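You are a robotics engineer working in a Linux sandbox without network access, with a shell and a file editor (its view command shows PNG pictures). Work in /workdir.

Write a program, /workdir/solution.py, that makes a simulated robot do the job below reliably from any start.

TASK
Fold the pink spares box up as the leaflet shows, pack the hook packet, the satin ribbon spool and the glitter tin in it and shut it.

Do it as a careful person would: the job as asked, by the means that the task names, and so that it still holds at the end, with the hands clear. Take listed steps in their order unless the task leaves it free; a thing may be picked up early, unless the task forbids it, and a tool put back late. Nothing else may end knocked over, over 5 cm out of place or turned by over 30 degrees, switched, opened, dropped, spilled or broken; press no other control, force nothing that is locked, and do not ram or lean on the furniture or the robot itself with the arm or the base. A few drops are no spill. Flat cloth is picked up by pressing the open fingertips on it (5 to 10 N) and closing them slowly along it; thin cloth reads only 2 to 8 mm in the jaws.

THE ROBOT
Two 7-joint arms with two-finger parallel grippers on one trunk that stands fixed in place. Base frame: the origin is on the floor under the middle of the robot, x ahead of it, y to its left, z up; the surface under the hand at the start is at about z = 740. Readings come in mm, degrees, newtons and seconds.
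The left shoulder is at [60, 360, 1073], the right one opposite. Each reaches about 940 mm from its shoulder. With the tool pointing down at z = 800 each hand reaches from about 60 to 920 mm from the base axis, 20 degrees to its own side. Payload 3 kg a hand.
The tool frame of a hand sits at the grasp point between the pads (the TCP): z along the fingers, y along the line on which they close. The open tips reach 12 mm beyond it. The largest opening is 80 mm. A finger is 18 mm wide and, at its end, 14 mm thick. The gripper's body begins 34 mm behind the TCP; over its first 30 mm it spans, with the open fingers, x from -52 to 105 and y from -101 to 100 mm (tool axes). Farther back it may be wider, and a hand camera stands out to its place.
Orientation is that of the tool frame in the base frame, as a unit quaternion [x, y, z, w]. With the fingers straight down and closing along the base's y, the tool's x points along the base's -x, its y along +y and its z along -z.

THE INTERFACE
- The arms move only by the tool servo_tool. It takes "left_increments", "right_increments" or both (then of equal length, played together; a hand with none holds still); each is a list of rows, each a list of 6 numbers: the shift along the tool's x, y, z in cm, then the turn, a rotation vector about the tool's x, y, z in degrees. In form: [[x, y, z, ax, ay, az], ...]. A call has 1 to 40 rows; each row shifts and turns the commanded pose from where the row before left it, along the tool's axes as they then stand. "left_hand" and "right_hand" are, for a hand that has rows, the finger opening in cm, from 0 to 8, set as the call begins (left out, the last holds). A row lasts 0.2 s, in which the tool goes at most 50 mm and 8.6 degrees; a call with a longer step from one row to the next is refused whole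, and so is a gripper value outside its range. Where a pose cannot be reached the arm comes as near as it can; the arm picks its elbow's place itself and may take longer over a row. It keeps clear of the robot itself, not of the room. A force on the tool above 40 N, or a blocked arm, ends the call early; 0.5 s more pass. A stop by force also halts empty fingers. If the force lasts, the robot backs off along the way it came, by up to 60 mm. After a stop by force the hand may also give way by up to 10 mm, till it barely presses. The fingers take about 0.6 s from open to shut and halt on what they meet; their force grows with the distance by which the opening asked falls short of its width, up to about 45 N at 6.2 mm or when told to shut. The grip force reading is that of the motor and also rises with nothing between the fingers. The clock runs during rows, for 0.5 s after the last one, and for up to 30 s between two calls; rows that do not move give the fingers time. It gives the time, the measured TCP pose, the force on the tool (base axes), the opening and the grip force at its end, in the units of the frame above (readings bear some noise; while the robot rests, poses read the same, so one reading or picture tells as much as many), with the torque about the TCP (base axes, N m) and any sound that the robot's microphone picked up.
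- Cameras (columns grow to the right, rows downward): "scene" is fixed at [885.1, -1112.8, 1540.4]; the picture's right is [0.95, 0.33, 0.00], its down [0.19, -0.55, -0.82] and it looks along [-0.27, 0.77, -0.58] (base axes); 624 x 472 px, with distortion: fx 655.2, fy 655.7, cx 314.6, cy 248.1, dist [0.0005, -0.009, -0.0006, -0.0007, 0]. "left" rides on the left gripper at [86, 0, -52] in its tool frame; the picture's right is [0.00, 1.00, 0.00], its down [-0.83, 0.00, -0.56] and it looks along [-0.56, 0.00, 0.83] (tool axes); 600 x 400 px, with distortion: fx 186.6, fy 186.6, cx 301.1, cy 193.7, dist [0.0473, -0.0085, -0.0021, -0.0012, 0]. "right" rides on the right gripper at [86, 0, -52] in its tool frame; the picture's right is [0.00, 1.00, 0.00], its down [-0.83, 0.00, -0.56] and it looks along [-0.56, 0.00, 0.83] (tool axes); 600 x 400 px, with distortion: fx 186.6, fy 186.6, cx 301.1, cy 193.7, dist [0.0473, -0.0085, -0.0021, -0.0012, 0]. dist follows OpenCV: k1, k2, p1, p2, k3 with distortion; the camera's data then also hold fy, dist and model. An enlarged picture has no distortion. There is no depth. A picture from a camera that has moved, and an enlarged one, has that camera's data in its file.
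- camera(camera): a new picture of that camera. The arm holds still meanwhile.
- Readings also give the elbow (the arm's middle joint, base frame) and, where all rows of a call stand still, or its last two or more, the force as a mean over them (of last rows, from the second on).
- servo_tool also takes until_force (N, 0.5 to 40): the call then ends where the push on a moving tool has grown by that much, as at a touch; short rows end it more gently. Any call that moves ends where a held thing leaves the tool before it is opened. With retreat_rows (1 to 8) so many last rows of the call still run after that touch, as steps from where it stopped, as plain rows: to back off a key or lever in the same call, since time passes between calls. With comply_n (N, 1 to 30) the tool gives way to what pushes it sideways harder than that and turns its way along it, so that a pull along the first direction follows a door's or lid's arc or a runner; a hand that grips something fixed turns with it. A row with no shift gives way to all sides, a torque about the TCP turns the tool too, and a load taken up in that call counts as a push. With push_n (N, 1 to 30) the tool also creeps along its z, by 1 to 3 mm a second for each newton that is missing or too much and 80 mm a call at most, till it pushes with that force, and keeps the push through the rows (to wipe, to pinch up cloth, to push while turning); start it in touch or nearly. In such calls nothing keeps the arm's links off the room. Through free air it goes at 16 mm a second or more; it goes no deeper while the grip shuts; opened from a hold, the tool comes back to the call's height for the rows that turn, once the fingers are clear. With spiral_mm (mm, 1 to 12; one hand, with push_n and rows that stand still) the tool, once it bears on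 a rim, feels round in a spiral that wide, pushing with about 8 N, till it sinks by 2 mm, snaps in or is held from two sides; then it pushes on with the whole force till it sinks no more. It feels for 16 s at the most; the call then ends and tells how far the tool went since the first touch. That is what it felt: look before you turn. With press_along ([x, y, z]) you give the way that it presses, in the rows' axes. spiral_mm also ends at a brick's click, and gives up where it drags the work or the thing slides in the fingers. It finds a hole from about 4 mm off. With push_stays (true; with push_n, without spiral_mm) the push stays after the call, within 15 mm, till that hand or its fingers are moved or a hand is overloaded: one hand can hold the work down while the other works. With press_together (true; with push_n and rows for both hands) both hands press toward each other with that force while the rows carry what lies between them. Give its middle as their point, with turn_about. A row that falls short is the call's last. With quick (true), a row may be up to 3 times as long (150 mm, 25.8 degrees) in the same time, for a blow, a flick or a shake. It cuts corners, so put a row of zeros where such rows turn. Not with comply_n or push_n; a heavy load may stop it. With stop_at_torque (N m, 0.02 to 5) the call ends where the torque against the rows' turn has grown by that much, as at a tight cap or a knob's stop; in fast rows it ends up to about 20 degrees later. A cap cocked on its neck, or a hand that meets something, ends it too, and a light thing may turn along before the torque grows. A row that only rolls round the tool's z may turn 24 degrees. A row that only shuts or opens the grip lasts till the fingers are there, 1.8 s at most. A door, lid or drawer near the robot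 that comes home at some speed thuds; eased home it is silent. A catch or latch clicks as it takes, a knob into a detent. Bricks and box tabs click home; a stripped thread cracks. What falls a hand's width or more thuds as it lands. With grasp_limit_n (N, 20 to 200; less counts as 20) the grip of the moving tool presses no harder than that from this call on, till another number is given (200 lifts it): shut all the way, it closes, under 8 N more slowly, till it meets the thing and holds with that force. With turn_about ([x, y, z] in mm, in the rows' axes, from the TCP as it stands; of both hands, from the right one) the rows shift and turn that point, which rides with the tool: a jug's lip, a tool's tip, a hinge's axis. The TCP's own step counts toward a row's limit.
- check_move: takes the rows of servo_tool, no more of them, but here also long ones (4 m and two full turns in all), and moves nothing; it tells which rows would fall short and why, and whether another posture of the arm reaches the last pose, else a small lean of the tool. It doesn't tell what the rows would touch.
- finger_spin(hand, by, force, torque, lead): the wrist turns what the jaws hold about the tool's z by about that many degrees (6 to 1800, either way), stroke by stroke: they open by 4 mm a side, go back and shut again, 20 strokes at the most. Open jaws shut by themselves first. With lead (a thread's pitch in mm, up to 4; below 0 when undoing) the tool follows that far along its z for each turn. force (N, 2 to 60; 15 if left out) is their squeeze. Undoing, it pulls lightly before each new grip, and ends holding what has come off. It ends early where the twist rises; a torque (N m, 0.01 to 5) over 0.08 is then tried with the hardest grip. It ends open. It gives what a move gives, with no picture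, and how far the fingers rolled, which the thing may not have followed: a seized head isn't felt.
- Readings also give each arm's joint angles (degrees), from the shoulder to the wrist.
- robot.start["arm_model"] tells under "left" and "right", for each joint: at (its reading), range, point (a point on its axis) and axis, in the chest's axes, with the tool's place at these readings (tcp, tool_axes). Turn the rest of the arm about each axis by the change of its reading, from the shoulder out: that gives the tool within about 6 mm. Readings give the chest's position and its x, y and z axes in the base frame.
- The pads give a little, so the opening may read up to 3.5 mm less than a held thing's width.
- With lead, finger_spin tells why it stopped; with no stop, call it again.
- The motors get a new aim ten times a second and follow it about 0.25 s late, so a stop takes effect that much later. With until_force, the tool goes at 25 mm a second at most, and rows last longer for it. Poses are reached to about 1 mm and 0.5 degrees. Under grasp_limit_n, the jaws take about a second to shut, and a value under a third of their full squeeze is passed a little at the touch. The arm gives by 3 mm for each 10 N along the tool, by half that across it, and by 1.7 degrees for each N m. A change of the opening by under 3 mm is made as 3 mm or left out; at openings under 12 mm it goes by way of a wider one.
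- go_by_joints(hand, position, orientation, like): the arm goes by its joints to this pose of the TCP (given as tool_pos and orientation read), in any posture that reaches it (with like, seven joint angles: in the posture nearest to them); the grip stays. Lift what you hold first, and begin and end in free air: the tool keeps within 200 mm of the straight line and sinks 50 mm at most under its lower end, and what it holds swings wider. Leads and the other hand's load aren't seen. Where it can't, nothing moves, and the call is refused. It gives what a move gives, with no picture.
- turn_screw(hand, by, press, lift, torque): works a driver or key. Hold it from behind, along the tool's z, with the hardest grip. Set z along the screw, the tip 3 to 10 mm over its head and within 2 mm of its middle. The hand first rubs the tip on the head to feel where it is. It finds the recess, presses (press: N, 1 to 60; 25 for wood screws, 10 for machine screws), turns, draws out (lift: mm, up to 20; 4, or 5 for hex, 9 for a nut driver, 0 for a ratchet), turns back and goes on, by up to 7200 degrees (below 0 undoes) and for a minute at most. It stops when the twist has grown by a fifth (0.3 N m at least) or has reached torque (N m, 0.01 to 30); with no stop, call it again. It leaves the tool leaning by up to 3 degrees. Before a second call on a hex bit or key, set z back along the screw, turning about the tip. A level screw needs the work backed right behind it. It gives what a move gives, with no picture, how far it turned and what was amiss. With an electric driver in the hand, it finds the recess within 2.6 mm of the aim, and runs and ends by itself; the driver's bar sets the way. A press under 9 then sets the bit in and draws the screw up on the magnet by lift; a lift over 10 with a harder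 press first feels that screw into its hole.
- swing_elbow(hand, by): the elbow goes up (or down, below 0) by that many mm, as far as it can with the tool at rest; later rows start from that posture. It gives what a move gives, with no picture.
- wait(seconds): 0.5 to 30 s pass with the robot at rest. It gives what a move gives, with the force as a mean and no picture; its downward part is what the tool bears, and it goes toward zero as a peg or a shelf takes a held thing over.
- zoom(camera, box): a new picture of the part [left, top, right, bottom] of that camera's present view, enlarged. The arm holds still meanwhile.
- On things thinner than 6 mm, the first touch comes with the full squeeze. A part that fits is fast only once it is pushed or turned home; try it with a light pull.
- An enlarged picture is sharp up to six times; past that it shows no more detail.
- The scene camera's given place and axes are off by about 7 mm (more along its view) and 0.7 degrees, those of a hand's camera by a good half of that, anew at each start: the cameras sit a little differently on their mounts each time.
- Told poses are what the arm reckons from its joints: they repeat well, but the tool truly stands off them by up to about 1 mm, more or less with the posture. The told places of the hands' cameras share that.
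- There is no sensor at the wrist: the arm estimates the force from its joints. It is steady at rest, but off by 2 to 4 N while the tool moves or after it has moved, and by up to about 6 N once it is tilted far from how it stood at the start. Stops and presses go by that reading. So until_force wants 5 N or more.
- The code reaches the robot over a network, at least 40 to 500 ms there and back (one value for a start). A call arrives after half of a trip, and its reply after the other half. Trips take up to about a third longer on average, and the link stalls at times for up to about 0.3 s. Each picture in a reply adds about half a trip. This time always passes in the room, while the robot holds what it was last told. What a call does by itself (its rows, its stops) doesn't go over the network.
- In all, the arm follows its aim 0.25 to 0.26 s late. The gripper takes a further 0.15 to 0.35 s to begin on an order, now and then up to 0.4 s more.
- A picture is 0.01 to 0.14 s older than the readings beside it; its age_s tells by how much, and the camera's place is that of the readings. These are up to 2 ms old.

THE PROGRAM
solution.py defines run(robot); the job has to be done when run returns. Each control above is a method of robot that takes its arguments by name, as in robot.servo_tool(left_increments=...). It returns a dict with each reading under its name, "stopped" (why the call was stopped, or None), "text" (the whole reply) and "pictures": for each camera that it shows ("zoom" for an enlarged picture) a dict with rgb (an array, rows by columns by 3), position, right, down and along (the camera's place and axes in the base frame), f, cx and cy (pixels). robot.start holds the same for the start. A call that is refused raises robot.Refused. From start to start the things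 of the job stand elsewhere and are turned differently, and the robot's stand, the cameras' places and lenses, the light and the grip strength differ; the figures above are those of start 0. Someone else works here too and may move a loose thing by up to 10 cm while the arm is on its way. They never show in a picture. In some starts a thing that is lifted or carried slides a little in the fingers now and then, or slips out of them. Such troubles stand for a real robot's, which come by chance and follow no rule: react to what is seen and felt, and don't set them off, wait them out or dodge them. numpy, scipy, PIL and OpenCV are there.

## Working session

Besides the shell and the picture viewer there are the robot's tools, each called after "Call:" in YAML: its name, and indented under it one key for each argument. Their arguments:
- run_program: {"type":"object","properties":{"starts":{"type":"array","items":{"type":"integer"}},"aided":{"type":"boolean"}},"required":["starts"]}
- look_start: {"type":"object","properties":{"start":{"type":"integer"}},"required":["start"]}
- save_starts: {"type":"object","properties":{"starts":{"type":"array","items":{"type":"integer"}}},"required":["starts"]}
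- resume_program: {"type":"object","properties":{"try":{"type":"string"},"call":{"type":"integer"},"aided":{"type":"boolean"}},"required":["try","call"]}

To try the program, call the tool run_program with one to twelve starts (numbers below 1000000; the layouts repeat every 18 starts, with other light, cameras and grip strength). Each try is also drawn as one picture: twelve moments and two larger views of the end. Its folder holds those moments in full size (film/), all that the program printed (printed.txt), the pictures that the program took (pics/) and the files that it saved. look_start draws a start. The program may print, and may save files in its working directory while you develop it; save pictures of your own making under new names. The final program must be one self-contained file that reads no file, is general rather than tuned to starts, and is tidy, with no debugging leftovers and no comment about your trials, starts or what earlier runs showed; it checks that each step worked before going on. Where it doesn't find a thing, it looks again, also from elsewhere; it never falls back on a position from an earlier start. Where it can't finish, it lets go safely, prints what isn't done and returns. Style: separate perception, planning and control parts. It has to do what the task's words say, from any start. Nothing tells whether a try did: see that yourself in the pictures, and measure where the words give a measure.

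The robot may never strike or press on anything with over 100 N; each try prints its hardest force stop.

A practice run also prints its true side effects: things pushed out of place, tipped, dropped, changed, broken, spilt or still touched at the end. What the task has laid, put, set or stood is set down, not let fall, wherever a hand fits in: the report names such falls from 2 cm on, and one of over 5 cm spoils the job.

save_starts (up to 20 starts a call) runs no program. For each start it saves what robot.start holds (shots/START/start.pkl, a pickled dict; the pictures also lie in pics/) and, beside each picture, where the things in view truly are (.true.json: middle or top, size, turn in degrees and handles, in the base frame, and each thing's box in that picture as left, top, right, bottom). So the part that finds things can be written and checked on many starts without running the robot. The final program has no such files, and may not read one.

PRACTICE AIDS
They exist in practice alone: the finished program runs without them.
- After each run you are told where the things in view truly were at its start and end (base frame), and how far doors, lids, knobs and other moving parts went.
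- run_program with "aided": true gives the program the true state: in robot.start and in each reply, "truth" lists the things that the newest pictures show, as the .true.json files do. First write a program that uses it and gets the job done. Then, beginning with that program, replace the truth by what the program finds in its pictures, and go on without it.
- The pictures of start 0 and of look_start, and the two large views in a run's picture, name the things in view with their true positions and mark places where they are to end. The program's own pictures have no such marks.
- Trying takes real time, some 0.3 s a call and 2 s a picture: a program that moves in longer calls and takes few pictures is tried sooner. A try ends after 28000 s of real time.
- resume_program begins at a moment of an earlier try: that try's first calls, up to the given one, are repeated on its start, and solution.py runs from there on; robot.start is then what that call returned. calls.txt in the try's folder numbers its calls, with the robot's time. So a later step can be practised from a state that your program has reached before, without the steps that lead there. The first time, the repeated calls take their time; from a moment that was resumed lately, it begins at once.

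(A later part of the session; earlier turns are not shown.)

```bash
cd /workdir && sed -n 330,680p src/c_plan.py
```

```text
def free_slots(name, grip, packed, wanted):
    """Places in the box (as things in its frame) and closing headings that leave room for the jaws, the best first."""
    slots = []
    for dx, dy, closing in itertools.product(range(-96, 97, 6), range(-60, 61, 6), (0, 90)):
        thing = Thing(name, vec(wanted[0] + dx, wanted[1] + dy, CARD), closing - 90 * grip.across)
        jaws = thing.foot + np.outer((1, -1), heading(closing)) * (SHAPES[name][grip.across] / 2 + 13)
        outline = thing.outline()
        if (np.abs(outline[:, :2] - (0, 1.5)) < (76, 52)).all() and (np.abs(jaws[:, :2] - (0, 1.5)) < (67, 43)).all():
            if all(other.beyond_outline(outline).min() > 4 and other.beyond_outline(jaws).min() > 10 for other in packed):
                slots.append((np.hypot(dx, dy) / 8 + 2 * (closing != wanted[2]), thing, closing))
    return sorted(slots, key=lambda slot: slot[0])[:4]


def place_ways(angles, grip, slots):
    """Ways to set a thing down in the box. The hand leans less there, to clear the rim, so the thing may touch with an edge first."""
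    ways, tilt = [], np.radians(0.65 * abs(grip.lean))
    for (cost, thing, closing), flip, short in itertools.product(slots, (0, 180), (0, 3, 6)):
        width, depth = np.roll(SHAPES[thing.name][:2], grip.across)
        higher = GRIP_HEIGHT * (np.cos(tilt) - 1) + depth / 2 * np.sin(tilt) + short
        down = gripping(thing.foot + higher * Z, closing + flip, 0.35 * grip.lean, angles)
        legs = [Leg([raised(down, 85), raised(down, 55)], width), Leg([raised(down, h) for h in (30, 12, 4, 0)]),
                Leg([down] * 2, width + 9), Leg([raised(down, h) for h in (15, 50, 110)])]
        ways.append(Way(cost + short / 3, legs))
    return ways


# ======================================================================== planning: the steps of the leaflet

class Stroke(namedtuple('Stroke', 'what ways holds creases least leaves')):
    """What a hand does while the other holds the box, and the angles at which it should leave the creases."""

    def done(self, box):
        return sum(box.angles.get(name, 0) for name in self.creases) >= self.least


ROUND = range(0, 360, 45)
LEANS = (0, 18, -18, 34, -34)
ON_BACK = hold_ways([(x, 104) for x in (-52, 0, 52)], (90, 270), (0, 10, -10))
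ON_LID = hold_ways([(x, 160) for x in (-25, 0, 25)], (0, 180), (0, 15, -15))
ON_RIM = hold_ways([(x, -62) for x in (-25, 0, 25)], (0, 180), (0, 15, -15, 28, -28), 60, RIM)
ASTRIDE_RIM = hold_ways([(x, -62) for x in (-66, -33, 0, 33, 66)], ROUND, LEANS + (45, -45), 0, RIM, 20)
ON_CORNER = hold_ways([(x, -71) for x in (-82, 82)], range(0, 360, 15), (45, -45), 0, RIM, 20)


def raising(name, holds, shifts, prise, overfold, leaves):
    """Prises a panel up (with a force, to two angles) and folds it over (to an angle, then with a force)."""
    return [Stroke(f'prise up the {name}', lambda angles: prise_ways(name, angles, shifts, *prise), holds, [name], 5, {name: 16}),
            Stroke(f'fold the {name} over', lambda angles: overfold_ways(name, angles, shifts, *overfold), holds, [name], leaves[name] - 16, leaves)]


def side_step(tag, sign):
    holds = hold_ways([(-sign * x, 0) for x in (15, 35, 52)], (60, 90, 120, 240, 270, 300), (0, 12, -12, 24, -24, 36, -36), 56)
    leaves = {'side' + tag: 87, 'front ear' + tag: -29, 'back ear' + tag: -29}
    return raising('side' + tag, holds, (0, 22, -22, 42, -42), (11, (32, 35)), (140, 26), leaves)


def ear_step(name, holds):
    return [Stroke(f'turn the {name} in', partial(ear_ways, name), holds, [name], 68, {name: 85})]


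def front_step():
    """The inner wall hangs on two creases close together; either of them may take the first bend."""
    locked = {name: 90 for name in ('front', 'top', 'inner', 'side+', 'side-', 'front ear+', 'front ear-')}
    double, shifts = ['top', 'inner'], (0, 12, -12)
    return [Stroke('prise up the inner wall', lambda angles: prise_ways('inner', angles, shifts, 15, (42, 56)), ON_BACK, double, 17, {'top': 24, 'inner': 6}),
            Stroke('fold the inner wall over', lambda angles: overfold_ways('inner', {**angles, 'top': 0}, shifts, 146, 0), ON_BACK, double, 60, {'top': 60, 'inner': 20}),
            Stroke('lift the front wall', lift_front_ways, ON_BACK, ['front'], 13, {'front': 20}),
            Stroke('roll the inner wall in', roll_front_ways, ON_BACK, ['front'], 82, locked)]


def wing_step(tag, sign):
    holds = hold_ways([(-sign * x, y) for x in (18, 42) for y in (150, 190)], range(0, 360, 30), LEANS, 50)
    return raising('wing' + tag, holds, (0, 12, -12), (12, (35, 38)), (157, 0), {'wing' + tag: 90})


def flap_step():
    holds = hold_ways([(x, y) for x in (-35, 0, 35) for y in (143, 170)], ROUND, LEANS, 50)
    return raising('flap', holds, (0, 35, -35), (13, (35, 38)), (104, 0), {'flap': 55})


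def folding_steps():
    """Rows of strokes, in order. Panels that face each other are all prised up before any of them stands in the way."""
    both = (('+', 1), ('-', -1))
    sides, lid_parts = [side_step(*side) for side in both], [wing_step(*side) for side in both] + [flap_step()]
    on_lid = {sign: hold_ways([(-sign * x, y) for x, y in ((0, 215), (45, 215), (45, 180))], ROUND, LEANS, 50) for _, sign in both}
    back = [Stroke('lift the back wall', lift_back_ways, ASTRIDE_RIM, ['back'], 15, {'back': 23}),
            Stroke('stand the back wall up', swing_ways, ASTRIDE_RIM, ['back'], 31, {'back': 38})]
    return [sides[0][:1], *sides[::-1], *[ear_step('front ear' + tag, ON_LID + ON_BACK) for tag, _ in both], front_step(),
            *[ear_step('back ear' + tag, ON_RIM + on_lid[sign]) for tag, sign in both],
            lid_parts[0][:1], lid_parts[1][:1], *lid_parts[::-1], back]


SHUT = [Stroke('shut the lid', shut_ways, ON_CORNER, ['lid'], 84, {'back': 88, 'lid': 93, 'flap': 86, 'back ear+': 90, 'back ear-': 90})]


# ======================================================================== planning: arms

Choice = namedtuple('Choice', 'cost hand legs postures')
Pair = namedtuple('Pair', 'cost work hold')
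Transfer = namedtuple('Transfer', 'cost grip pick slots')
Route = namedtuple('Route', 'first elbow rest')             # poses (given as postures), the posture to take after them, more poses
SWIVELS = (0, 35, -25)
FORBIDDEN = 100
COMFORTABLE = 11
MOVES = sorted([(length * heading(angle), turn) for length in (0, 30, 60, 100, 145) for angle in (range(0, 360, 30) if length else [0])
                for turn in (0, 18, -18, 40, -40)][1:], key=lambda move: np.linalg.norm(move[0]) + 2.5 * abs(move[1]))


def shortfall(gap, least, wanted):
    """A cost that grows as a gap falls below the wanted one, and forbids it under the least."""
    return np.where(gap < least, FORBIDDEN + least - gap, 4 * (np.maximum(wanted - gap, 0) / (wanted - least)) ** 2)


def held_keys(way):
    """The keys of a stroke during which the other hand holds the box."""
    return [k for leg in itertools.takewhile(lambda leg: 'release' not in leg.options, way.legs) for k in leg.keys]


def like(choice, ways):
    """The ways in which the hand is turned about as in a choice."""
    return [way for way in ways if (way.legs[0].keys[0].R * choice.legs[0].keys[0].R).sum() > 2.85]


def openings(way):
    """The opening of the jaws at each key."""
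    widths = itertools.accumulate((leg.opening for leg in way.legs), lambda last, new: last if new is None else new)
    return [width for width, leg in zip(widths, way.legs) for _ in leg.keys]


class Planner:
    """Chooses among ways, hands and postures those that keep clear of limits, card, room and the other arm."""

    def __init__(self, start):
        self.arms = {hand: Arm(start, hand) for hand in HANDS}
        self.room = None
        self.failures = []      # choices that have gone wrong; those like them are avoided

    def rate(self, hand, box, ways, states=None, but=None):
        """All ways in all elbow swivels: their choices, and the balls that the arm sweeps."""
        arm = self.arms[hand]
        keys = [[k for leg in way.legs for k in leg.keys] for way in ways]
        local, turned = np.array([[k.p for k in row] for row in keys]), np.array([[k.R for k in row] for row in keys])
        p, R = box.to_world(local), box.R @ turned
        fingers = p[:, :, None] + finger_balls(np.array([openings(way) for way in ways])) @ R.transpose(0, 1, 3, 2)
        palm = p[:, :, None] + HAND_BALLS[:, :3] @ R.transpose(0, 1, 3, 2)
        spread = [0]
        for i in range(1, p.shape[1]):
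            if i == p.shape[1] - 1 or np.abs(p[:, i] - p[:, spread[-1]]).max() > 12 or p[0, i, 2] < p[0, i + 1, 2] - 8:
                spread.append(i)

        cost = np.array([way.cost for way in ways], float)
        for failure in filter(None, self.failures):
            first = failure.legs[0].keys[0]
            cost += 6 * (failure.hand == hand) * (np.linalg.norm(local[:, 0] - first.p, axis=1) < 20) * ((turned[:, 0] * first.R).sum((1, 2)) > 2.95)
        card = np.inf
        for i in spread:
            bulk, radii = box.from_world(palm[:, i]), HAND_RADII
            if states:
                bulk, radii = np.concatenate([bulk, box.from_world(fingers[:, i, :4])], 1), np.concatenate([radii, FINGER_RADII[:4]])
            for angles in states or [keys[0][i].angles]:
                card = np.minimum(card, (distance_to_card(bulk, angles) - radii).min(1))
        cost += shortfall(card, -1, 7) + shortfall((self.room.distance(fingers[:, spread], but) - FINGER_RADII).min((1, 2)), -1, 7)
        cost += shortfall((self.room.distance(palm[:, spread], but) - HAND_RADII).min((1, 2)), 3, 25)
        if 'hold' in ways[0].legs[0].options:
            cost += shortfall(self.room.on_table(fingers[:, -1, 4:]).min(1), -15, 15)

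        hopeful = np.argsort(cost)[:max(1, (cost < FORBIDDEN).sum())]
        chosen, swivel = np.tile(hopeful, len(SWIVELS)), np.repeat(SWIVELS, len(hopeful))
        q, first_miss = arm.postures(p[chosen, 0], R[chosen, 0], swivel)
        path, misses = arm.track(p[chosen], R[chosen], q)
        miss = np.maximum(misses.max(1), first_miss)
        balls = np.stack([arm.balls(path[:, i]) for i in spread], 1)
        links, radii = balls[:, :, len(HAND_RADII):], ARM_RADII[len(HAND_RADII):]
        cost = cost[chosen] + np.abs(swivel) / 50 + np.where(miss > 1.5, FORBIDDEN + miss, 0) + shortfall(arm.margin(path).min(1), 3, 18)
        cost += shortfall((balls[..., 2] - ARM_RADII).min((1, 2)) - box.origin[2], 21, 30)
        cost += shortfall((self.room.distance(links) - radii).min((1, 2)), 5, 35)
        held = np.array(spread) < len(held_keys(ways[0]))
        return [Choice(c, hand, ways[i].legs, q) for c, i, q in zip(cost, chosen, path)], balls[:, held]

    def ranked(self, hand, box, ways, **options):
        """The choices that are not forbidden (or else the least bad one), the best first, with their sweeps."""
        choices, balls = self.rate(hand, box, ways, **options)
        costs = np.array([c.cost for c in choices])
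        order = np.argsort(costs)[:max(1, (costs < FORBIDDEN).sum())]
        return [choices[i] for i in order], balls[order]

    def alone(self, box, ways, hands=HANDS, **options):
        return min((self.ranked(hand, box, ways, **options)[0][0] for hand in hands), key=lambda c: c.cost)

    def pair(self, box, works, holds, present=None, limit=FORBIDDEN):
        """The best stroke together with the best hold for the other hand. A present hold is kept if it serves."""
        states = list({tuple(round(a / 20) for a in k.angles.values()): k.angles for k in held_keys(works[0])}.values())
        best = Pair(limit, None, None)
        for strokes, sweeps in sorted((self.ranked(hand, box, works) for hand in HANDS), key=lambda found: found[0][0].cost):
            if strokes[0].cost - 3 * (present is not None) > best.cost:
                continue
            grips, stands = self.ranked(other(strokes[0].hand), box, holds, states=states)
            costs = np.array([c.cost - 3 * (present is not None and c.legs is present.legs and c.hand == present.hand) for c in grips])
            for stroke, sweep in zip(strokes[:30], sweeps):
                hopeful, total = np.arange(len(grips)), stroke.cost + costs
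                for part in (sweep[[sweep[:, 0, 2].argmin()]], sweep[::4], sweep):
                    hopeful = hopeful[total < best.cost]
                    total = stroke.cost + costs[hopeful] + 2 * shortfall(gap_between(part, stands[hopeful, -1]), 11, 30)
                if any('release' in leg.options for leg in stroke.legs):
                    total += 2 * shortfall(np.minimum(*(gap_between(sweep[-1:], stands[hopeful, i]) for i in (0, 1))), 11, 30)
                if len(hopeful) and total.min() < best.cost:
                    best = Pair(total.min(), stroke, grips[hopeful[total.argmin()]])
        return best

    def beside(self, box, works, hand, others):
        """The best stroke for a hand while the other arm stands in a given posture."""
        strokes, sweeps = self.ranked(hand, box, works)
        stand = self.arms[other(hand)].balls(others[None])
        costs = [c.cost + 2 * shortfall(gap_between(sweep, stand)[0], 6, 30) for c, sweep in zip(strokes[:30], sweeps)]
        return strokes[np.argmin(costs)]._replace(cost=min(costs))

    def strain(self, box, strokes, limit=np.inf):
        """By how much a row of strokes is harder than is comfortable, counted up to a limit."""
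        boxes = itertools.accumulate(strokes[:-1], lambda box, stroke: box.changed(stroke.leaves), initial=box)
        total = 0.0
        for stroke, state in reversed(list(zip(strokes, boxes))):
            total += max(self.pair(state, stroke.ways(state.angles), stroke.holds, limit=min(limit - total + COMFORTABLE, FORBIDDEN)).cost - COMFORTABLE, 0)
            if total >= limit - 1e-6:
                return limit
        return total

    def may_move(self, box, shift, turn):
        """Whether the box can slide that way without touching anything or leaving the table."""
        card = np.concatenate([EDGE_SAMPLES[name][0][::2] @ R.T + t for name, (R, t) in panel_frames(box.angles).items() if name != 'top'])
        places = [box.changed(shift=share * shift, turn=share * turn) for share in np.linspace(0, 1, 7)]
        gaps = self.room.distance(np.array([place.to_world(card) for place in places]))
        edges = [self.room.on_table(place.to_world(PANELS['base'].outline)).min() for place in places]
        return bool((gaps >= np.minimum(gaps[0] - 1, 9)).all()) and min(edges) >= min(edges[0], 12)

    def better_place(self, box, strain):
        """A move of the box that lowers the strain of what comes next, and the stroke that makes it; None if there is none."""
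        least, best, since = strain(box, np.inf) - 3, None, 0
        for shift, turn in MOVES:
            since += best is not None
            if least < 2 or since > 70:
                break
            if self.may_move(box, shift, turn):
                cost = strain(box.changed(shift=shift, turn=turn), min(least, FORBIDDEN / 2))
                if cost < min(least, FORBIDDEN / 2):
                    drag = self.alone(box, move_ways(box.angles, shift, turn))
                    if drag.cost < 2 * COMFORTABLE:
                        least, best = cost - 1, (shift, turn, drag)
        return best

    def transfer(self, box, thing, packed, layout):
        """The best grip on a thing, with the strokes that pick it up and set it down in the box."""
        best = Transfer(FORBIDDEN, None, None, None)
        for across in (0, 1) if thing.name == PACKET else (0,):
            slots = free_slots(thing.name, Grip(across, 0), packed, SLOTS[across if thing.name == PACKET else layout][thing.name])
            for lean, hand in itertools.product((0, 11, -11, 21, -21, 28, -28, 35, -35), HANDS) if slots else ():
                if abs(lean) / 8 < best.cost:
                    grip = Grip(across, lean)
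                    pick = self.alone(box, pick_ways(box, thing, grip), (hand,), but=thing.name)
                    if pick.cost < best.cost:
                        place = self.alone(box, place_ways(box.angles, grip, slots), (hand,), states=[box.angles], but=thing.name)
                        best = min(best, Transfer(pick.cost + place.cost, grip, pick, slots), key=lambda found: found.cost)
        return best

    def bulk(self, reading):
        """Centres and radii of balls that cover both arms as they stand."""
        centres = []
        for hand, arm in self.arms.items():
            p, R = tool_pose(reading, hand)
            centres += [arm.balls(vec(*reading[hand + '_joint angles'])[None])[0], p + finger_balls(reading[hand + '_grip_width']) @ R.T]
        return np.concatenate(centres), np.tile(np.concatenate([ARM_RADII + 3, FINGER_RADII + 4]), 2)

    def park(self, q, outward=0):
        """A posture drawn back high on the arm's own side, with the hand turned as it is in q."""
        return vec(8 - outward, -30, 0, 146, 0, 64, np.clip(q[6], -180, 90))

    def clearance(self, hand, q, others, box):
        """For a table of postures, how far the arm is from the other one, the room and the card."""
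        arm, flat = self.arms[hand], q.reshape(-1, 7)
        p, R, _, _ = arm.forward(flat)
        balls = arm.balls(flat)
        tips = p[:, None] + np.outer((-1, 0, 1), 40 * Y) @ R.transpose(0, 2, 1)
        bulk, radii = np.concatenate([tips, balls], 1), np.concatenate([[22] * 3, ARM_RADII])
        gaps = np.minimum(self.room.distance(bulk), bulk[..., 2] - box.origin[2]) - radii
        low = bulk[..., 2] < box.origin[2] + 320
        gaps[low] = np.minimum(gaps[low], distance_to_card(box.from_world(bulk[low]), box.angles) + 10 - np.broadcast_to(radii, low.shape)[low])
        return np.minimum(gaps.min(1), gap_between(self.arms[other(hand)].balls(others[None]), balls)).reshape(q.shape[:-1])

    def detours(self, hand, start, goal):
        """Groups of rows of stops between two postures, the simplest first."""
        arm = self.arms[hand]

        def shifted(q, shift):
            p, R, _, _ = arm.forward(q[None])
            return arm.inverse(p + shift + 50 * unit(arm.shoulder - p[0]), R, q[None], 8)[0][0]

        def rolled_like(q, model):
            return np.append(q[:6], model[6])

        yield [[]]
        up, down = shifted(start, 110 * Z), shifted(goal, 110 * Z)
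        yield [[up], [down], [up, down], [rolled_like(down, start), down], [up, rolled_like(up, goal)], [self.park(start)]] + [
            before + [self.park(start, outward), self.park(goal, outward)] + after
            for outward in (0, 30) for before in ([], [up]) for after in ([], [down])]
        for height in (40, 160):
            shifts = [130 * heading(angle) + height * Z for angle in ROUND]
            ups, downs = ([[shifted(q, shift)] for shift in shifts] for q in (start, goal))
            parks = [self.park(start, 15), self.park(goal, 15)]
            yield ups + downs + [before + after for before, after in zip(ups, downs)] + [before + parks + after for before, after in zip(ups, downs)]

    def route(self, hand, start, goal, others, box):
        """A clear way for an arm to a posture, or None. The servo does not steer the elbow, so that may have to be set on the way."""
        arm, count = self.arms[hand], 30
        enough = min(self.clearance(hand, np.array([start, goal]), others, box).min(), 30) - 2
        best, widest = None, min(enough, 4) - 1
        for group in self.detours(hand, start, goal):
            lines = np.array([arm.spread([start, *stops, goal], count) for stops in group])
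            p, R = (part.reshape(lines.shape[:2] + part.shape[1:]) for part in arm.forward(lines.reshape(-1, 7))[:2])
            (onward, miss), (backward, back_miss) = arm.track(p, R, lines[:, 0]), arm.track(p[:, ::-1], R[:, ::-1], lines[:, -1])
            backward = backward[:, ::-1]
            before, after, amid = self.clearance(hand, np.array([onward, backward, (onward + backward) / 2]), others, box)
            before, after = np.where(miss < 4, before, -np.inf), np.where(back_miss[:, ::-1] < 4, after, -np.inf)
            roomy = np.min([before, after, amid], 0) - 25
            switched = np.min([np.minimum.accumulate(before, 1), np.minimum.accumulate(after[:, ::-1], 1)[:, ::-1], roomy], 0)
            plain = [arm.apart(q, goal) < 14 and np.abs(q - goal).max() < 12 for q in onward[:, -1]]
            for i in range(len(group)):
                at = np.argmax(np.minimum(switched[i], enough) + np.minimum(roomy[i], 60) / 60 + np.minimum(np.abs(backward[i, :, 1]), 20) / 4)
                gap = before[i].min() if plain[i] else switched[i, at]
                if gap > widest + 1:
                    best, widest = Route(lines[i], None, None) if plain[i] else Route(lines[i, :at + 1], backward[i, at], lines[i, at:]), gap
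                if widest >= enough:
                    return best
        return best

    def out_of_the_way(self, choice, start, idle, may_stay):
        """Where the idle arm should stand for a stroke of the other and the trip to it: parked, or as it does."""
        arm = self.arms[other(choice.hand)]
        sweep = self.arms[choice.hand].balls(np.concatenate([np.linspace(start, choice.postures[0], 12), choice.postures[::3]]))
        places = np.array([idle] + [self.park(idle, outward) for outward in (0, 20, 40, 60)])
        balls = arm.balls(places)
        gaps = np.minimum(gap_between(sweep, balls), 2 * (self.room.distance(balls) - ARM_RADII).min(1))
        return places[np.argmax(np.append(min(gaps[0], 40) + 30 if may_stay else -np.inf, np.minimum(gaps[1:], 70)))]
```

```bash
cd /workdir && cat src/d_ctrl.py
```

```text
# ======================================================================== control: the hands

GIVE = vec(0.15, 0.15, 0.3)     # how far the tool yields to a force along its axes, in mm/N


def row(a, b):
    """The servo row that leads from one pose to another."""
    turn = Rotation.from_matrix(a[1].T @ b[1]).as_rotvec(degrees=True)
    return np.concatenate([a[1].T @ (b[0] - a[0]) / 10, turn]).tolist()


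class Hands:
    """Moves the arms and keeps their latest readings."""

    def __init__(self, robot, planner):
        self.robot, self.planner = robot, planner
        self.reading = dict(robot.start)
        self.aim = {hand: self.pose(hand) for hand in HANDS}
        self.holding = None
        self.clicks = 0         # heard since the present stroke began

    def note(self, reply):
        self.clicks += str(reply.get('heard')).count('click')
        self.reading.update(reply)
        return reply

    def pose(self, hand):
        return tool_pose(self.reading, hand)

    def width(self, hand):
        return self.reading[hand + '_grip_width']

    def joints(self, hand):
        return np.array(self.reading[hand + '_joint angles'], float)

    def force(self, hand):
        return np.array(self.reading[hand + '_ft_force'], float)

    def wait(self, seconds):
        self.note(self.robot.wait(seconds=seconds))

    def servo(self, hand, poses, opening=None, step=36, turn=8, **options):
        """Takes a hand through poses (base frame). Tells whether it got to the last one."""
        path = [self.aim[hand]]
        for pose in poses:
            path += between(path[-1], pose, step, turn)
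        if opening is not None:
            options[hand + '_hand'] = opening / 10
        done, jolts = 0, 0
        while done < len(path) - 1:
            part = [self.aim[hand]] + path[done + 1:done + 41]
            options[hand + '_increments'] = [row(a, b) for a, b in zip(part, part[1:])]
            reply = self.note(self.robot.servo_tool(**options))
            if reply['stopped'] or any('out of reach' in name for name in reply):
                self.aim[hand] = self.pose(hand)
                jolts += 1
                if 'limit' in (reply['stopped'] or ''):
                    self.press_again(other(hand))
                if not reply['stopped'] or 'until_force' in options or jolts > 1:
                    return False
                nearest = np.argmin([np.linalg.norm(p - self.aim[hand][0]) for p, _ in part])
                path = [self.aim[hand]] + between(self.aim[hand], part[nearest], step, turn) + path[done + nearest + 1:]
                done = 0
            else:
                done += len(part) - 1
                self.aim[hand] = part[-1]
        return True

    def travel(self, hand, q, box, pace=60):
        """Takes an arm to a posture by a clear way. Tells whether it got there."""
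        arm = self.planner.arms[hand]
        if np.abs(q - self.joints(hand)).max() < 0.3:
            return True
        for _ in range(2):
            route = self.planner.route(hand, self.joints(hand), q, self.joints(other(hand)), box)
            if route is None:
                return False
            if self.glide(hand, route.first, pace) and (route.elbow is None or self.set_elbow(hand, route.elbow) and self.glide(hand, route.rest, pace)):
                if arm.apart(self.joints(hand), q) < 28:
                    return True
        return False

    def glide(self, hand, line, pace):
        """Takes a hand through the poses of a row of postures."""
        arm = self.planner.arms[hand]
        return len(line) < 2 or self.servo(hand, list(zip(*arm.forward(arm.spread(line)[1:])[:2])), step=pace, turn=pace / 3.75, quick=True)

    def set_elbow(self, hand, q):
        p, R = self.aim[hand]
        try:
            reply = self.note(self.robot.go_by_joints(hand=hand, position=p.tolist(), orientation=Rotation.from_matrix(R).as_quat().tolist(), like=q.tolist()))
        except self.robot.Refused:
            return False
        if reply['stopped']:
            self.aim[hand] = self.pose(hand)
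        return not reply['stopped'] and self.planner.arms[hand].apart(self.joints(hand), q) < 28

    def park(self, hand, box):
        q = self.planner.park(self.joints(hand))
        return np.abs(q - self.joints(hand))[[1, 3]].max() < 12 or self.travel(hand, q, box)

    def bring(self, choice, box, pace=60):
        """Takes a hand to the start of its stroke, after moving the other one if that is idle and in the way."""
        hand, idle = choice.hand, other(choice.hand)
        if self.holding is None:
            aside = self.planner.out_of_the_way(choice, self.joints(hand), self.joints(idle), True)
            if not (self.travel(idle, aside, box) or self.park(hand, box) and self.travel(idle, aside, box)):
                return False
        return self.travel(hand, choice.postures[0], box, pace)

    def follow(self, hand, box, legs):
        """Plays the legs of a stroke. What a push feels of the card shifts the box for the legs after it."""
        self.clicks = 0
        for leg in legs:
            options = dict(leg.options)
            dwell, push, press, snap, release, _ = (options.pop(name, None) for name in ('dwell', 'push', 'press', 'snap', 'release', 'hold'))
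            if release:
                self.lift_holder()
            if push is not None:
                push = box.R @ push
                options.update(push_n=float(np.linalg.norm(push)), press_along=(self.aim[hand][1].T @ unit(push)).tolist())
            if not self.servo(hand, [box.place(k) for k in leg.keys], leg.opening, **options):
                return False
            if push is not None:
                shift = self.crept(hand, push)
                if all(k is leg.keys[0] for k in leg.keys):
                    box.origin = box.origin + shift
                    if np.linalg.norm(shift) > 14:
                        return False
            if press is not None:
                self.press(hand, box.R @ press, rows=22)
            if snap is not None:
                self.snap(hand, box.R @ snap)
            if dwell:
                self.wait(dwell)
        return True

    def snap(self, hand, toward):
        """Presses the pinched front wall down with the palm, rocking the hand a little, till its tabs click; then lets go."""
        (p, R), sunk = self.aim[hand], 0.0
        for i in range(12):
            if self.clicks >= 2:
                break
            sunk += np.clip((35 - self.force(hand)[2]) / 3.5, 0, 6)
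            self.servo(hand, [(p - sunk * Z, leaned(R, toward, min(i, 4 + i // 8)))] * (2 if i < 3 else 8))
        self.servo(hand, [(p - (sunk - 5) * Z, R)], 34)
        self.aim[hand] = self.pose(hand)

    def back_off(self, hand, opening=None):
        """Gets a hand clear after a stroke that was cut short."""
        p, R = self.aim[hand] = self.pose(hand)
        if opening is not None:
            self.servo(hand, [(p, R)], opening)
            p, R = self.aim[hand] = self.pose(hand)
        self.servo(hand, [(p + 8 * Z - gap * R[:, 2], R) for gap in (0, 25, max(TABLE_Z + HOVER - p[2], 40))])

    def crept(self, hand, force):
        """How far a push has taken the hand along its force. The aim is put right by that."""
        p, R = self.aim[hand]
        give = R @ (GIVE * (R.T @ force))
        shift = unit(force) * (unit(force) @ (self.pose(hand)[0] + give - p))
        self.aim[hand] = p + shift, R
        return shift

    def press(self, hand, force, rows, shift=0.0, **options):
        p, R = self.aim[hand]
        self.aim[hand] = p + shift, R
        options[hand + '_increments'] = [row((p, R), self.aim[hand])] + [[0] * 6] * (rows - 1)
        self.note(self.robot.servo_tool(push_n=float(np.linalg.norm(force)), press_along=(R.T @ unit(force)).tolist(), **options))
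        self.crept(hand, force)

    def hold(self, box, choice):
        """Presses the box on the table and leaves the push standing."""
        if not self.follow(choice.hand, box, choice.legs):
            return False
        self.holding, self.foothold = choice, self.pose(choice.hand)[0]
        self.press_again(choice.hand)
        return abs(self.pose(choice.hand)[0][2] - box.place(choice.legs[0].keys[-1])[0][2]) < 7

    def press_again(self, hand):
        """Renews the push of a holding hand. The arm yields sideways under it, and that is taken back."""
        if self.holding is not None and self.holding.hand == hand:
            force = self.holding.legs[0].options['hold']
            self.press(hand, -force * Z, rows=4)
            drift = self.foothold - self.pose(hand)[0] + GIVE[0] * self.force(hand)
            self.press(hand, -force * Z, rows=3, shift=np.clip(drift, -6, 6) * vec(1, 1, 0), push_stays=True)

    def let_go(self, box):
        """Ends a hold. The working hand leaves first, since it may be in the holder's way."""
        if self.holding is not None:
            holder, worker = self.holding.hand, other(self.holding.hand)
            self.travel(worker, self.planner.out_of_the_way(self.holding, self.joints(holder), self.joints(worker), False), box)
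            self.lift_holder()

    def lift_holder(self):
        if self.holding is not None:
            hand, self.holding = self.holding.hand, None
            p, R = self.aim[hand]
            self.servo(hand, [(p + height * Z - gap * R[:, 2], R) for height, gap in ((5, 0), (16, 0), (16, 16), (16, HOVER - 14))])
            self.aim[hand] = self.pose(hand)
```

```bash
cd /workdir && cat src/e_job.py; cat dev/h.py
```

```text
# ======================================================================== control: looking

WORKSPACE = vec(660, 0, TABLE_Z)
GOOD_FIT, GOOD_MATCH = 0.09, 0.45


class Eyes:
    """Takes pictures with the hands' cameras and keeps what they tell of the box and the room."""

    def __init__(self, robot, hands, planner):
        self.robot, self.hands, self.planner = robot, hands, planner
        self.mounts = {hand: np.zeros(6) for hand in HANDS}
        self.box = None

    def view(self, hand):
        reply = self.hands.note(self.robot.camera(camera=hand))
        return View(reply['pictures'][hand], self.mounts[hand], self.planner.bulk(self.hands.reading))

    def stereo(self, hand):
        """Four views from places close to where the hand is."""
        p, R = self.hands.aim[hand]
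        inward, views = self.planner.arms[hand].inward * Y, [self.view(hand)]
        for shift in (-45 * X, 45 * (inward - X), 45 * inward + 25 * Z):
            self.hands.servo(hand, [(p + shift, R)])
            views.append(self.view(hand))
        return views

    def view_from_above(self, hand, target, angle, height, lean=0):
        """A view of a point of the box's frame in a list, which is empty if the hand cannot get there."""
        choice = self.planner.alone(self.box, view_ways(target, angle + vec(0, 25, -25, 60, -60), height, lean), (hand,))
        return [self.view(hand)] if choice.cost < FORBIDDEN and self.hands.bring(choice, self.box) else []

    def survey(self):
        """Finds the blank, the room and the things, and sets the cameras right by the blank's outline."""
        sets = [self.stereo(hand) for hand in HANDS]
        views = sets[0] + sets[1]
        box = search_box(views[::2], Box(*WORKSPACE[:2], 0), 420, np.arange(0, 360, 5.0))
        self.box = fit_box(views, box, calibrate=True, reaches=(12, 8, 4, 3))[0]
        if np.median([mismatch(view, self.box) for view in views]) > GOOD_FIT:
            return False
        self.map_room(sets, views)
        for hand, (angle, height, lean) in itertools.product(HANDS, ((180, 170, 0), (270, 160, 20), (0, 190, 0), (90, 190, 15))):
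            views += [view for view in self.view_from_above(hand, 20 * Y, angle, height, lean) if mismatch(view, self.box) < GOOD_FIT]
        self.box = fit_box(views, self.box, calibrate=True, reaches=(5, 3, 2.5))[0]
        self.map_room(sets, views)
        return True

    def map_room(self, sets, views):
        points = confirmed([stereo_points(group[k:] + group[:k]) for group in sets for k in (0, 2)])
        self.planner.room = furnish(points, self.box, {})
        found = {name: find_thing(views, name, WORKSPACE, 420, 3.0, self.open_table) for name in SHAPES}
        self.planner.room = furnish(points, self.box, {name: thing for name, (thing, match) in found.items() if match > GOOD_MATCH})

    def open_table(self, spots):
        """Where a thing could lie."""
        room = self.planner.room
        return np.all([room.on_table(spots) > -60] + [block.distance(spots) > 10 for block in room.fixtures if isinstance(block, Block)], 0)

    def track(self, hands, creases=()):
        """Looks at the box: where it stands now, and how the given creases have come out."""
        views = [self.view(hand) for hand in hands]
        self.box = follow_box(views, self.box, creases)
        for name, thing in self.planner.room.things.items():
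            seen, match = find_thing(views, name, thing.foot, 110, 3.0, self.open_table)
            if match > GOOD_MATCH + 0.1 and not seen.near(thing):
                self.planner.room.things[name] = seen
        return views

    def spot(self, views, name, middle, half):
        """Looks for a thing around a point of the table and enters it in the room."""
        thing, match = find_thing(views, name, middle, half, 3.0, self.open_table)
        if match > GOOD_MATCH:
            self.planner.room.things[name] = find_thing(views, name, thing.foot, 6, 1.0, self.open_table)[0]
        return match > GOOD_MATCH

    def search(self, name):
        """Looks for a thing from above one place of the table after another."""
        for place, hand in itertools.product(((620, 0), (620, -250), (620, 250), (450, -100)), HANDS):
            views = self.view_from_above(hand, self.box.from_world(vec(*place, TABLE_Z)), 180 - self.box.yaw, 260)
            if views and self.spot(views, name, WORKSPACE, 420):
                return
        raise Unfinished(f'the {name} is nowhere to be seen')

    def in_box(self, views, name):
        """The thing, in the box's frame, if it is seen lying in the box."""
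        def inside(spots):
            return (np.abs(self.box.from_world(spots)[..., :2] - (0, 1.5)) < (70, 43)).all(-1)

        thing, match = find_thing(views, name, self.box.origin + CARD * Z, 90, 2.0, inside)
        return Thing(name, self.box.from_world(thing.foot), thing.yaw - self.box.yaw) if match > GOOD_MATCH - 0.1 else None


# ======================================================================== control: the job

TRIES = 5


class Job:
    """Folds, packs and shuts the box. Each step is checked by looking, and made again if it has not come out."""

    def __init__(self, robot):
        self.planner = Planner(robot.start)
        self.hands = Hands(robot, self.planner)
        self.eyes = Eyes(robot, self.hands, self.planner)
        self.packed, self.layout = {}, 0
        self.to_do = ['fold the box', *[f'pack the {name}' for name in SHAPES], 'shut the box']

    @property
    def box(self):
        return self.eyes.box

    def run(self):
        if not any(self.eyes.survey() for _ in range(2)):
            raise Unfinished('the flat box is nowhere to be seen')
        for strokes in folding_steps():
            self.do(strokes)
        self.to_do.pop(0)
        for name in SHAPES:
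            self.pack(name)
            self.to_do.pop(0)
        self.do(SHUT)
        self.to_do.pop(0)

    def withdraw(self):
        self.hands.let_go(self.box)
        if self.planner.room is not None:
            for hand in HANDS + HANDS[:1]:
                self.hands.park(hand, self.box)

    def do(self, strokes):
        """Makes a row of strokes, each time the first one that the box still needs."""
        self.planner.failures.clear()
        for attempt in range(len(strokes) + TRIES + 1):
            rest = list(itertools.dropwhile(lambda stroke: stroke.done(self.box), strokes))
            if not rest:
                return
            if attempt < len(strokes) + TRIES:
                if attempt == 0 or self.planner.failures:
                    self.make_room(lambda box, limit: self.planner.strain(box, rest, limit))
                self.make(rest[0])
        raise Unfinished(f'could not {rest[0].what}')

    def make_room(self, strain):
        """Slides the box to a better place if the arms would be too cramped or stretched where it stands."""
        for _ in range(TRIES):
            move = self.planner.better_place(self.box, strain)
            if move is None:
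                return
            shift, turn, choice = move
            self.hands.let_go(self.box)
            if self.approach(choice):
                self.follow(choice, self.box.changed(shift=shift, turn=turn))
                self.eyes.track([choice.hand])
                return

    def approach(self, choice):
        """Brings a hand to the start of its stroke and looks. Tells whether the box is still where the stroke was planned."""
        planned = self.box
        if not self.hands.bring(choice, self.box):
            self.planner.failures.append(choice)
            return False
        self.eyes.track([choice.hand])
        return self.box.apart(planned) < 9

    def follow(self, choice, outcome):
        """Makes a stroke, and expects the box to come out in a certain way."""
        if self.hands.follow(choice.hand, self.box.changed(), choice.legs):
            self.eyes.box = outcome
            return True
        self.hands.back_off(choice.hand, 30 if any('grasp_limit_n' in leg.options for leg in choice.legs) else None)
        self.planner.failures.append(choice)
        return False

    def take_hold(self, stroke):
        """Has one hand hold the box down for a stroke."""
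        for _ in range(TRIES):
            hold, present = self.planner.pair(self.box, stroke.ways(self.box.angles), stroke.holds, self.hands.holding).hold, self.hands.holding
            if hold is None:
                return False
            if present is not None and hold.legs is present.legs and hold.hand == present.hand:
                return True
            self.hands.let_go(self.box)
            if self.approach(hold):
                if self.hands.hold(self.box, hold):
                    return True
                self.planner.failures.append(hold)
                self.hands.holding = None
                self.hands.back_off(hold.hand)
        return False

    def make(self, stroke):
        if not self.take_hold(stroke):
            self.hands.let_go(self.box)
            self.planner.failures.append(None)
            return
        holder = self.hands.holding.hand
        work = self.planner.beside(self.box, stroke.ways(self.box.angles), other(holder), self.hands.joints(holder))
        if work.cost < FORBIDDEN and self.approach(work):
            self.follow(work, self.box.changed(stroke.leaves))
            self.eyes.track(HANDS, list(stroke.leaves))
        if not stroke.done(self.box):
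            self.planner.failures += [work, self.hands.holding]
            self.hands.let_go(self.box)

    def pack(self, name):
        self.hands.let_go(self.box)
        self.planner.failures.clear()
        for _ in range(2 * TRIES):
            if name not in self.planner.room.things:
                self.eyes.search(name)
            held = self.pick(name)
            if held:
                views = self.put(name, *held)
                thing = self.eyes.in_box(views, name)
                if thing is None:
                    views += self.eyes.view_from_above(held[0], np.zeros(3), 270, 170)
                    thing = self.eyes.in_box(views, name)
                if thing is not None:
                    self.packed[name] = thing
                    return
                self.eyes.spot(views, name, WORKSPACE, 420)
        raise Unfinished(f'could not get the {name} into the box')

    def plan_transfer(self, name):
        def strain(box, limit):
            return min(max(self.planner.transfer(box, things[name], self.packed.values(), self.layout).cost - 2 * COMFORTABLE, 0), limit)

        things = self.planner.room.things
        self.make_room(strain)
        transfer = self.planner.transfer(self.box, things[name], self.packed.values(), self.layout)
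        if transfer.cost >= FORBIDDEN:
            raise Unfinished(f'the {name} cannot be reached, or has no room in the box')
        return transfer

    def pick(self, name):
        """Takes a thing up. Gives the hand, the grip and the places for it, or None if that has to be tried again."""
        things = self.planner.room.things
        _, grip, pick, slots = self.plan_transfer(name)
        if not self.hands.bring(pick, self.box):
            self.planner.failures.append(pick)
            return None
        expected = things.pop(name)
        if not self.eyes.spot([self.eyes.view(pick.hand)], name, expected.foot, 130) or not things[name].near(expected):
            return None
        pick = self.planner.alone(self.box, like(pick, pick_ways(self.box, things[name], grip)), (pick.hand,), but=name)
        if pick.cost >= FORBIDDEN or not self.follow(pick, self.box):
            return None
        if abs(self.hands.width(pick.hand) - SHAPES[name][grip.across]) > 6:
            self.put_back(pick)
            return None
        del things[name]
        if name == PACKET:
            self.layout = grip.across
        return pick.hand, grip, slots

    def put_back(self, pick):
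        """Lets go of whatever a poor grip has taken up, at the level of the table."""
        self.planner.failures.append(pick)
        self.hands.servo(pick.hand, [self.box.place(raised(pick.legs[2].keys[0], h)) for h in (25, 2)], until_force=10)
        self.hands.back_off(pick.hand, pick.legs[0].opening)

    def put(self, name, hand, grip, slots):
        """Carries a thing to the box and sets it down. Gives a view of the box after that."""
        for _ in range(TRIES):
            place = self.planner.alone(self.box, place_ways(self.box.angles, grip, slots), (hand,), states=[self.box.angles])
            planned = self.box
            arrived = self.hands.bring(place, self.box, pace=35)
            self.eyes.track([hand])
            if self.hands.width(hand) < SHAPES[name][grip.across] - 8:
                self.hands.back_off(hand, WIDE)
                break
            if arrived and self.box.apart(planned) < 9:
                self.hands.follow(hand, self.box, [place.legs[0]._replace(opening=None)] + place.legs[1:])
                break
            self.planner.failures += [] if arrived else [place]
        return self.eyes.track([hand])


def run(robot):
    job = Job(robot)
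    try:
        job.run()
    except (Unfinished, robot.Refused) as trouble:
        print(f'Stopped: {trouble}. Not done: {", ".join(job.to_do)}.')
    job.withdraw()

# ---- practice harness
import pickle, time, traceback, base64, zlib
np.set_printoptions(precision=1,suppress=True,linewidth=250)
NAMES={'left side':'side-','right side':'side+','left front ear':'front ear-','right front ear':'front ear+','left back ear':'back ear-','right back ear':'back ear+','front wall':'front','wall top':'top','inner wall':'inner','back wall':'back','lid':'lid','lid flap':'flap','left lid wing':'wing-','right lid wing':'wing+'}
def short(n): return n.replace('front ear','fe').replace('back ear','be').replace('side','s').replace('wing','w')
def iv(v): return '['+' '.join(f'{x:.0f}' for x in np.ravel(v))+']'
class Spy:
    def __init__(s,robot): s.r=robot; s.start=dict(robot.start); s.Refused=robot.Refused; s.T={}; s.fresh={}; s.n=0; s.t=0; s.take(robot.start); s.t0=time.time(); s.pics={}
    def take(s,r):
        tr=r.get('truth'); s.t=r.get('time',s.t)
        if tr:
            things=tr['things'] if isinstance(tr,dict) and 'things' in tr else tr
            if isinstance(things,dict): things=[t for v in things.values() for t in (v['things'] if isinstance(v,dict) else v)]
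            s.fresh={}
            for t in things:
                n=t['name'].replace('pink spares box ',''); s.T[NAMES.get(n,n)]=t; s.fresh[NAMES.get(n,n)]=t
    def angles(s): return {k:t['now'] for k,t in s.fresh.items() if 'now' in t}
    def ang(s): return ' '.join(f'{short(k)}={v:.0f}' for k,v in sorted(s.angles().items()) if abs(v)>1.5)
    def box(s,angles):
        if 'pink spares box' not in s.fresh: return None
        t=s.fresh['pink spares box']; b=Box(*t['centre'][:2],t['yaw'],{**angles,**s.angles()}); A=[];B=[]
        for n,(R,tt) in panel_frames(b.angles).items():
            if n in s.fresh and n in('side+','side-','front','back','lid','flap') and (PANELS[n].parent=='base' or PANELS[n].parent in s.fresh): A.append((R@PANELS[n].hinge+tt)[:2]); B.append(s.fresh[n]['pivot'][:2])
        if len(A)>=2:
            A=np.array(A+[[0,0]]);B=np.array(B+[t['centre'][:2]]); a=A-A.mean(0); c=B-B.mean(0)
            yaw=np.degrees(np.arctan2((a[:,0]*c[:,1]-a[:,1]*c[:,0]).sum(),(a*c).sum())); o=B.mean(0)-rot(Z,yaw)[:2,:2]@A.mean(0); b=Box(*o,yaw,b.angles)
        return b
    def __getattr__(s,name):
        f=getattr(s.r,name)
        def call(**k):
            s.n+=1
            try: r=f(**k)
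            except s.Refused as e:
                s.say(name,'REFUSED',str(e)[:90]); raise
            s.take(r)
            if name not in('camera','zoom','check_move'):
                h=k.get('hand') or ('left' if 'left_increments' in k else 'right'); bx=s.T.get('pink spares box',{})
                odd=((r['stopped'] or '').replace('the force on the tool passed its limit','F').split('(the readings')[0][:110]+' '.join(kk[:30]+':'+str(v)[:90] for kk,v in r.items() if 'out of reach' in kk or kk=='heard'))
                print(s.n,f"{r['time']:.0f}s",name[:2],h[0],len(k.get(h+'_increments',[])),iv(s.job.box.from_world(np.array(r[h+'_tool_pos'])) if s.job.box else r[h+'_tool_pos']),'F',iv(s.job.box.R.T@r[h+'_ft_force'] if s.job.box else 0),f"w{r[h+'_grip_width']:.0f}",odd,'|',iv([*bx.get('centre',[0,0])[:2],bx.get('yaw',0)]),s.ang(),file=open('calls.log','a'))
                if odd: s.say('!',h[0],odd)
            return r
        return call
    def say(s,*a):
        for f in('log.txt','calls.log'): print(f'#{s.n} {s.t:.0f}s',*a,file=open(f,'a'))
def plain(b): return None if b is None else (*b.origin[:2],b.yaw,dict(b.angles),b.origin[2])
def keep(**k): pickle.dump(k,open('data.pkl','ab'))
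def wrap(cls,name):
    def deco(f):
        old=getattr(cls,name); setattr(cls,name,lambda *a,**k:f(old,*a,**k))
    return deco
def run(robot):
    spy=Spy(robot); say=spy.say
    if 'STATE' in globals(): S=pickle.loads(zlib.decompress(base64.b64decode(STATE))); spy.start={**S['start'],**spy.start}; spy.n=S['n']
    job=spy.job=Job(spy); cloud=[]; keep(kind='start',start={k:v for k,v in spy.start.items() if k not in('pictures','truth')})
    @wrap(Eyes,'view')
    def _(old,E,hand):
        r=E.hands.note(spy.camera(camera=hand)); pic=r['pictures'][hand]; v=View(pic,E.mounts[hand],E.planner.bulk(E.hands.reading)); v.n=spy.n; v.truth=spy.angles(); v.true=spy.box({})
        keep(kind='view',n=spy.n,hand=hand,pic={**pic,'rgb':cv2.imencode('.jpg',pic['rgb'],[cv2.IMWRITE_JPEG_QUALITY,98,cv2.IMWRITE_JPEG_SAMPLING_FACTOR,cv2.IMWRITE_JPEG_SAMPLING_FACTOR_444])[1]},reading={k:x for k,x in E.hands.reading.items() if k[:4] in('left','righ')},true=plain(v.true),things={k:spy.fresh[k] for k in SHAPES if k in spy.fresh})
        return v
    @wrap(Eyes,'track')
    def _(old,E,hands,creases=()):
        exp=E.box; th=dict(E.planner.room.things); views=old(E,hands,creases); [say('  thing moved',k[:4],iv(t.foot[:2]),iv(spy.T[k]['centre'])) for k,t in E.planner.room.things.items() if t is not th[k] and k in spy.T]; est=E.box; A={k:x for v in views for k,x in v.truth.items()}; tb=next((v.true for v in views if v.true),None); tb=tb and tb.changed({**exp.angles,**A})
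        keep(kind='track',views=[v.n for v in views],expected=plain(exp),creases=list(creases),true=plain(tb),seen=A,mounts=E.mounts,est=plain(est))
        off=est.apart(tb) if tb else 0; bad=[k for k in set(creases)|set(A) if k in A and abs(A[k]-est.angles.get(k,0))>7]
        if creases or off>3.5 or est.apart(exp)>5: say('  see',''.join(h[0] for h in hands),f'moved {est.apart(exp):.0f} off {off:.1f} fit {misfit(views,est):.2f}',*[f"{short(k)} {est.angles.get(k,0):.0f}/{A.get(k,np.nan):.0f}" for k in list(creases)[:3]+[k for k in bad if k not in list(creases)[:3]]])
        if CHEAT and tb: E.box=(est if off<3.5 else tb).changed(tb.angles)
        return views
    @wrap(Eyes,'map_room')
    def _(old,E,sets,views):
        global furnish
        f=furnish
        def g(p,*a): cloud[:]=[p[np.unique(np.round(p/4),axis=0,return_index=True)[1]].astype(np.float32)]; return f(p,*a)
        furnish=g; old(E,sets,views); furnish=f; tb=spy.box({})
        say('room',len(views),f'off {E.box.apart(tb) if tb else -1:.1f}',iv([*E.box.origin[:2],E.box.yaw]),*[k[0]+iv(t.foot[:2]-spy.T.get(k,{'centre':np.zeros(3)})['centre'][:2]) for k,t in E.planner.room.things.items()],len(E.planner.room.fixtures))
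        pickle.dump(({k:v for k,v in spy.start.items() if k not in('pictures','truth')},cloud[0],plain(E.box)[:3],{k:(t.foot,t.yaw) for k,t in E.planner.room.things.items()}),open('world.pkl','wb'))
    @wrap(Eyes,'spot')
    def _(old,E,views,name,middle,half):
        ok=old(E,views,name,middle,half); t=E.planner.room.things.get(name); say('  spot',name[:4],ok,*([iv(t.foot[:2]),iv(spy.T[name]['centre']) if name in spy.T else ''] if ok else [])); keep(kind='spot',views=[v.n for v in views],name=name,middle=middle); return ok
    @wrap(Eyes,'in_box')
    def _(old,E,views,name):
        t=old(E,views,name); say('  in box',name[:4],t and iv(t.foot[:2]),iv(E.box.from_world(np.array(spy.T[name]['centre'],float))) if name in spy.T else ''); keep(kind='in_box',views=[v.n for v in views],name=name,box=plain(E.box)); return t
    @wrap(Job,'make')
    def _(old,J,stroke): say(stroke.what.upper()); return old(J,stroke)
    @wrap(Job,'follow')
    def _(old,J,c,out):
        h=J.hands.holding; ok=old(J,c,out); say(f'  {"ok" if ok else "FAILED"} {c.hand[0]} cost {c.cost:.0f}',*(['hold',iv(h.legs[0].keys[-1].p[:2]),iv(10*h.legs[0].keys[-1].R[:,0])] if h else [])); return ok
    @wrap(Hands,'travel')
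    def _(old,H,hand,*a):
        ok=old(H,hand,*a)
        if not ok:
            P=H.planner; say('  NO WAY',hand,iv(P.clearance(hand,np.array([H.joints(hand),a[0]]),H.joints(other(hand)),a[1])),iv(H.joints(hand)),iv(a[0]),iv(H.joints(other(hand))))
        return ok
    @wrap(Planner,'better_place')
    def _(old,P,box,strain):
        t=time.time(); m=old(P,box,strain)
        if m or time.time()-t>15: say('MOVE',*([iv(m[0][:2]),m[1]] if m else ['none']),f'{time.time()-t:.0f}s')
        return m
    @wrap(Planner,'transfer')
    def _(old,P,*a):
        r=old(P,*a); spy.transfer=r; return r
    @wrap(Job,'pick')
    def _(old,J,name):
        say('PICK',name); r=old(J,name); say('  ',r and r[:2],f'cost {spy.transfer.cost:.0f}',r and J.hands.width(r[0])); return r
    count=[0]
    def step(old,J,what):
        count[0]+=1
        if 'STATE' in globals() and count[0]<S['count']: return
        if count[0]>LAST: raise Unfinished('practice stop')
        H=J.hands; h=H.holding
        keep(kind='state',n=spy.n,count=count[0],start={k:v for k,v in spy.start.items() if k not in('pictures','truth')},mounts=J.eyes.mounts,box=plain(J.box),cloud=cloud[0],flat=spy.flat,things={k:(t.foot,t.yaw) for k,t in J.planner.room.things.items()},packed={k:(t.foot,t.yaw) for k,t in J.packed.items()},layout=J.layout,aim=H.aim,holding=h and h.hand,reading={k:x for k,x in H.reading.items() if k[:4] in('left','righ')})
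        print(f'#{spy.n} step {count[0]} real {time.time()-spy.t0:.0f}',file=open('calls.log','a')); return old(J,what)
    wrap(Job,'do')(step); wrap(Job,'pack')(step)
    @wrap(Eyes,'survey')
    def _(old,E):
        if 'STATE' not in globals():
            ok=old(E); spy.flat=(plain(E.box),{k:(t.foot,t.yaw) for k,t in E.planner.room.things.items()}) if ok else None; return ok
        J=job; E.mounts=S['mounts']; E.box=Box(*S['box']); cloud[:]=[S['cloud']]; spy.flat=S['flat']; T=lambda d:{k:Thing(k,*v) for k,v in d.items()}
        J.planner.room=furnish(S['cloud'].astype(float),Box(*S['flat'][0]),T(S['flat'][1])); J.planner.room.things=T(S['things']); J.packed=T(S['packed']); J.layout=S['layout']; J.hands.aim=S['aim']; J.hands.reading={**S['reading'],**J.hands.reading}
        if S['holding']: J.hands.holding=Choice(0,S['holding'],[Leg([Key(np.zeros(3),np.eye(3),{})],0,{'hold':20})],J.hands.joints(S['holding'])[None]); J.hands.let_go(J.box)
        return True
    try: job.run(); say('DONE',spy.ang())
    except (Unfinished,robot.Refused) as e: say('UNFINISHED',e); print('unfinished',e)
    except Exception: say('CRASH',traceback.format_exc()[-900:])
    job.withdraw(); say('end real',round(time.time()-spy.t0))
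```

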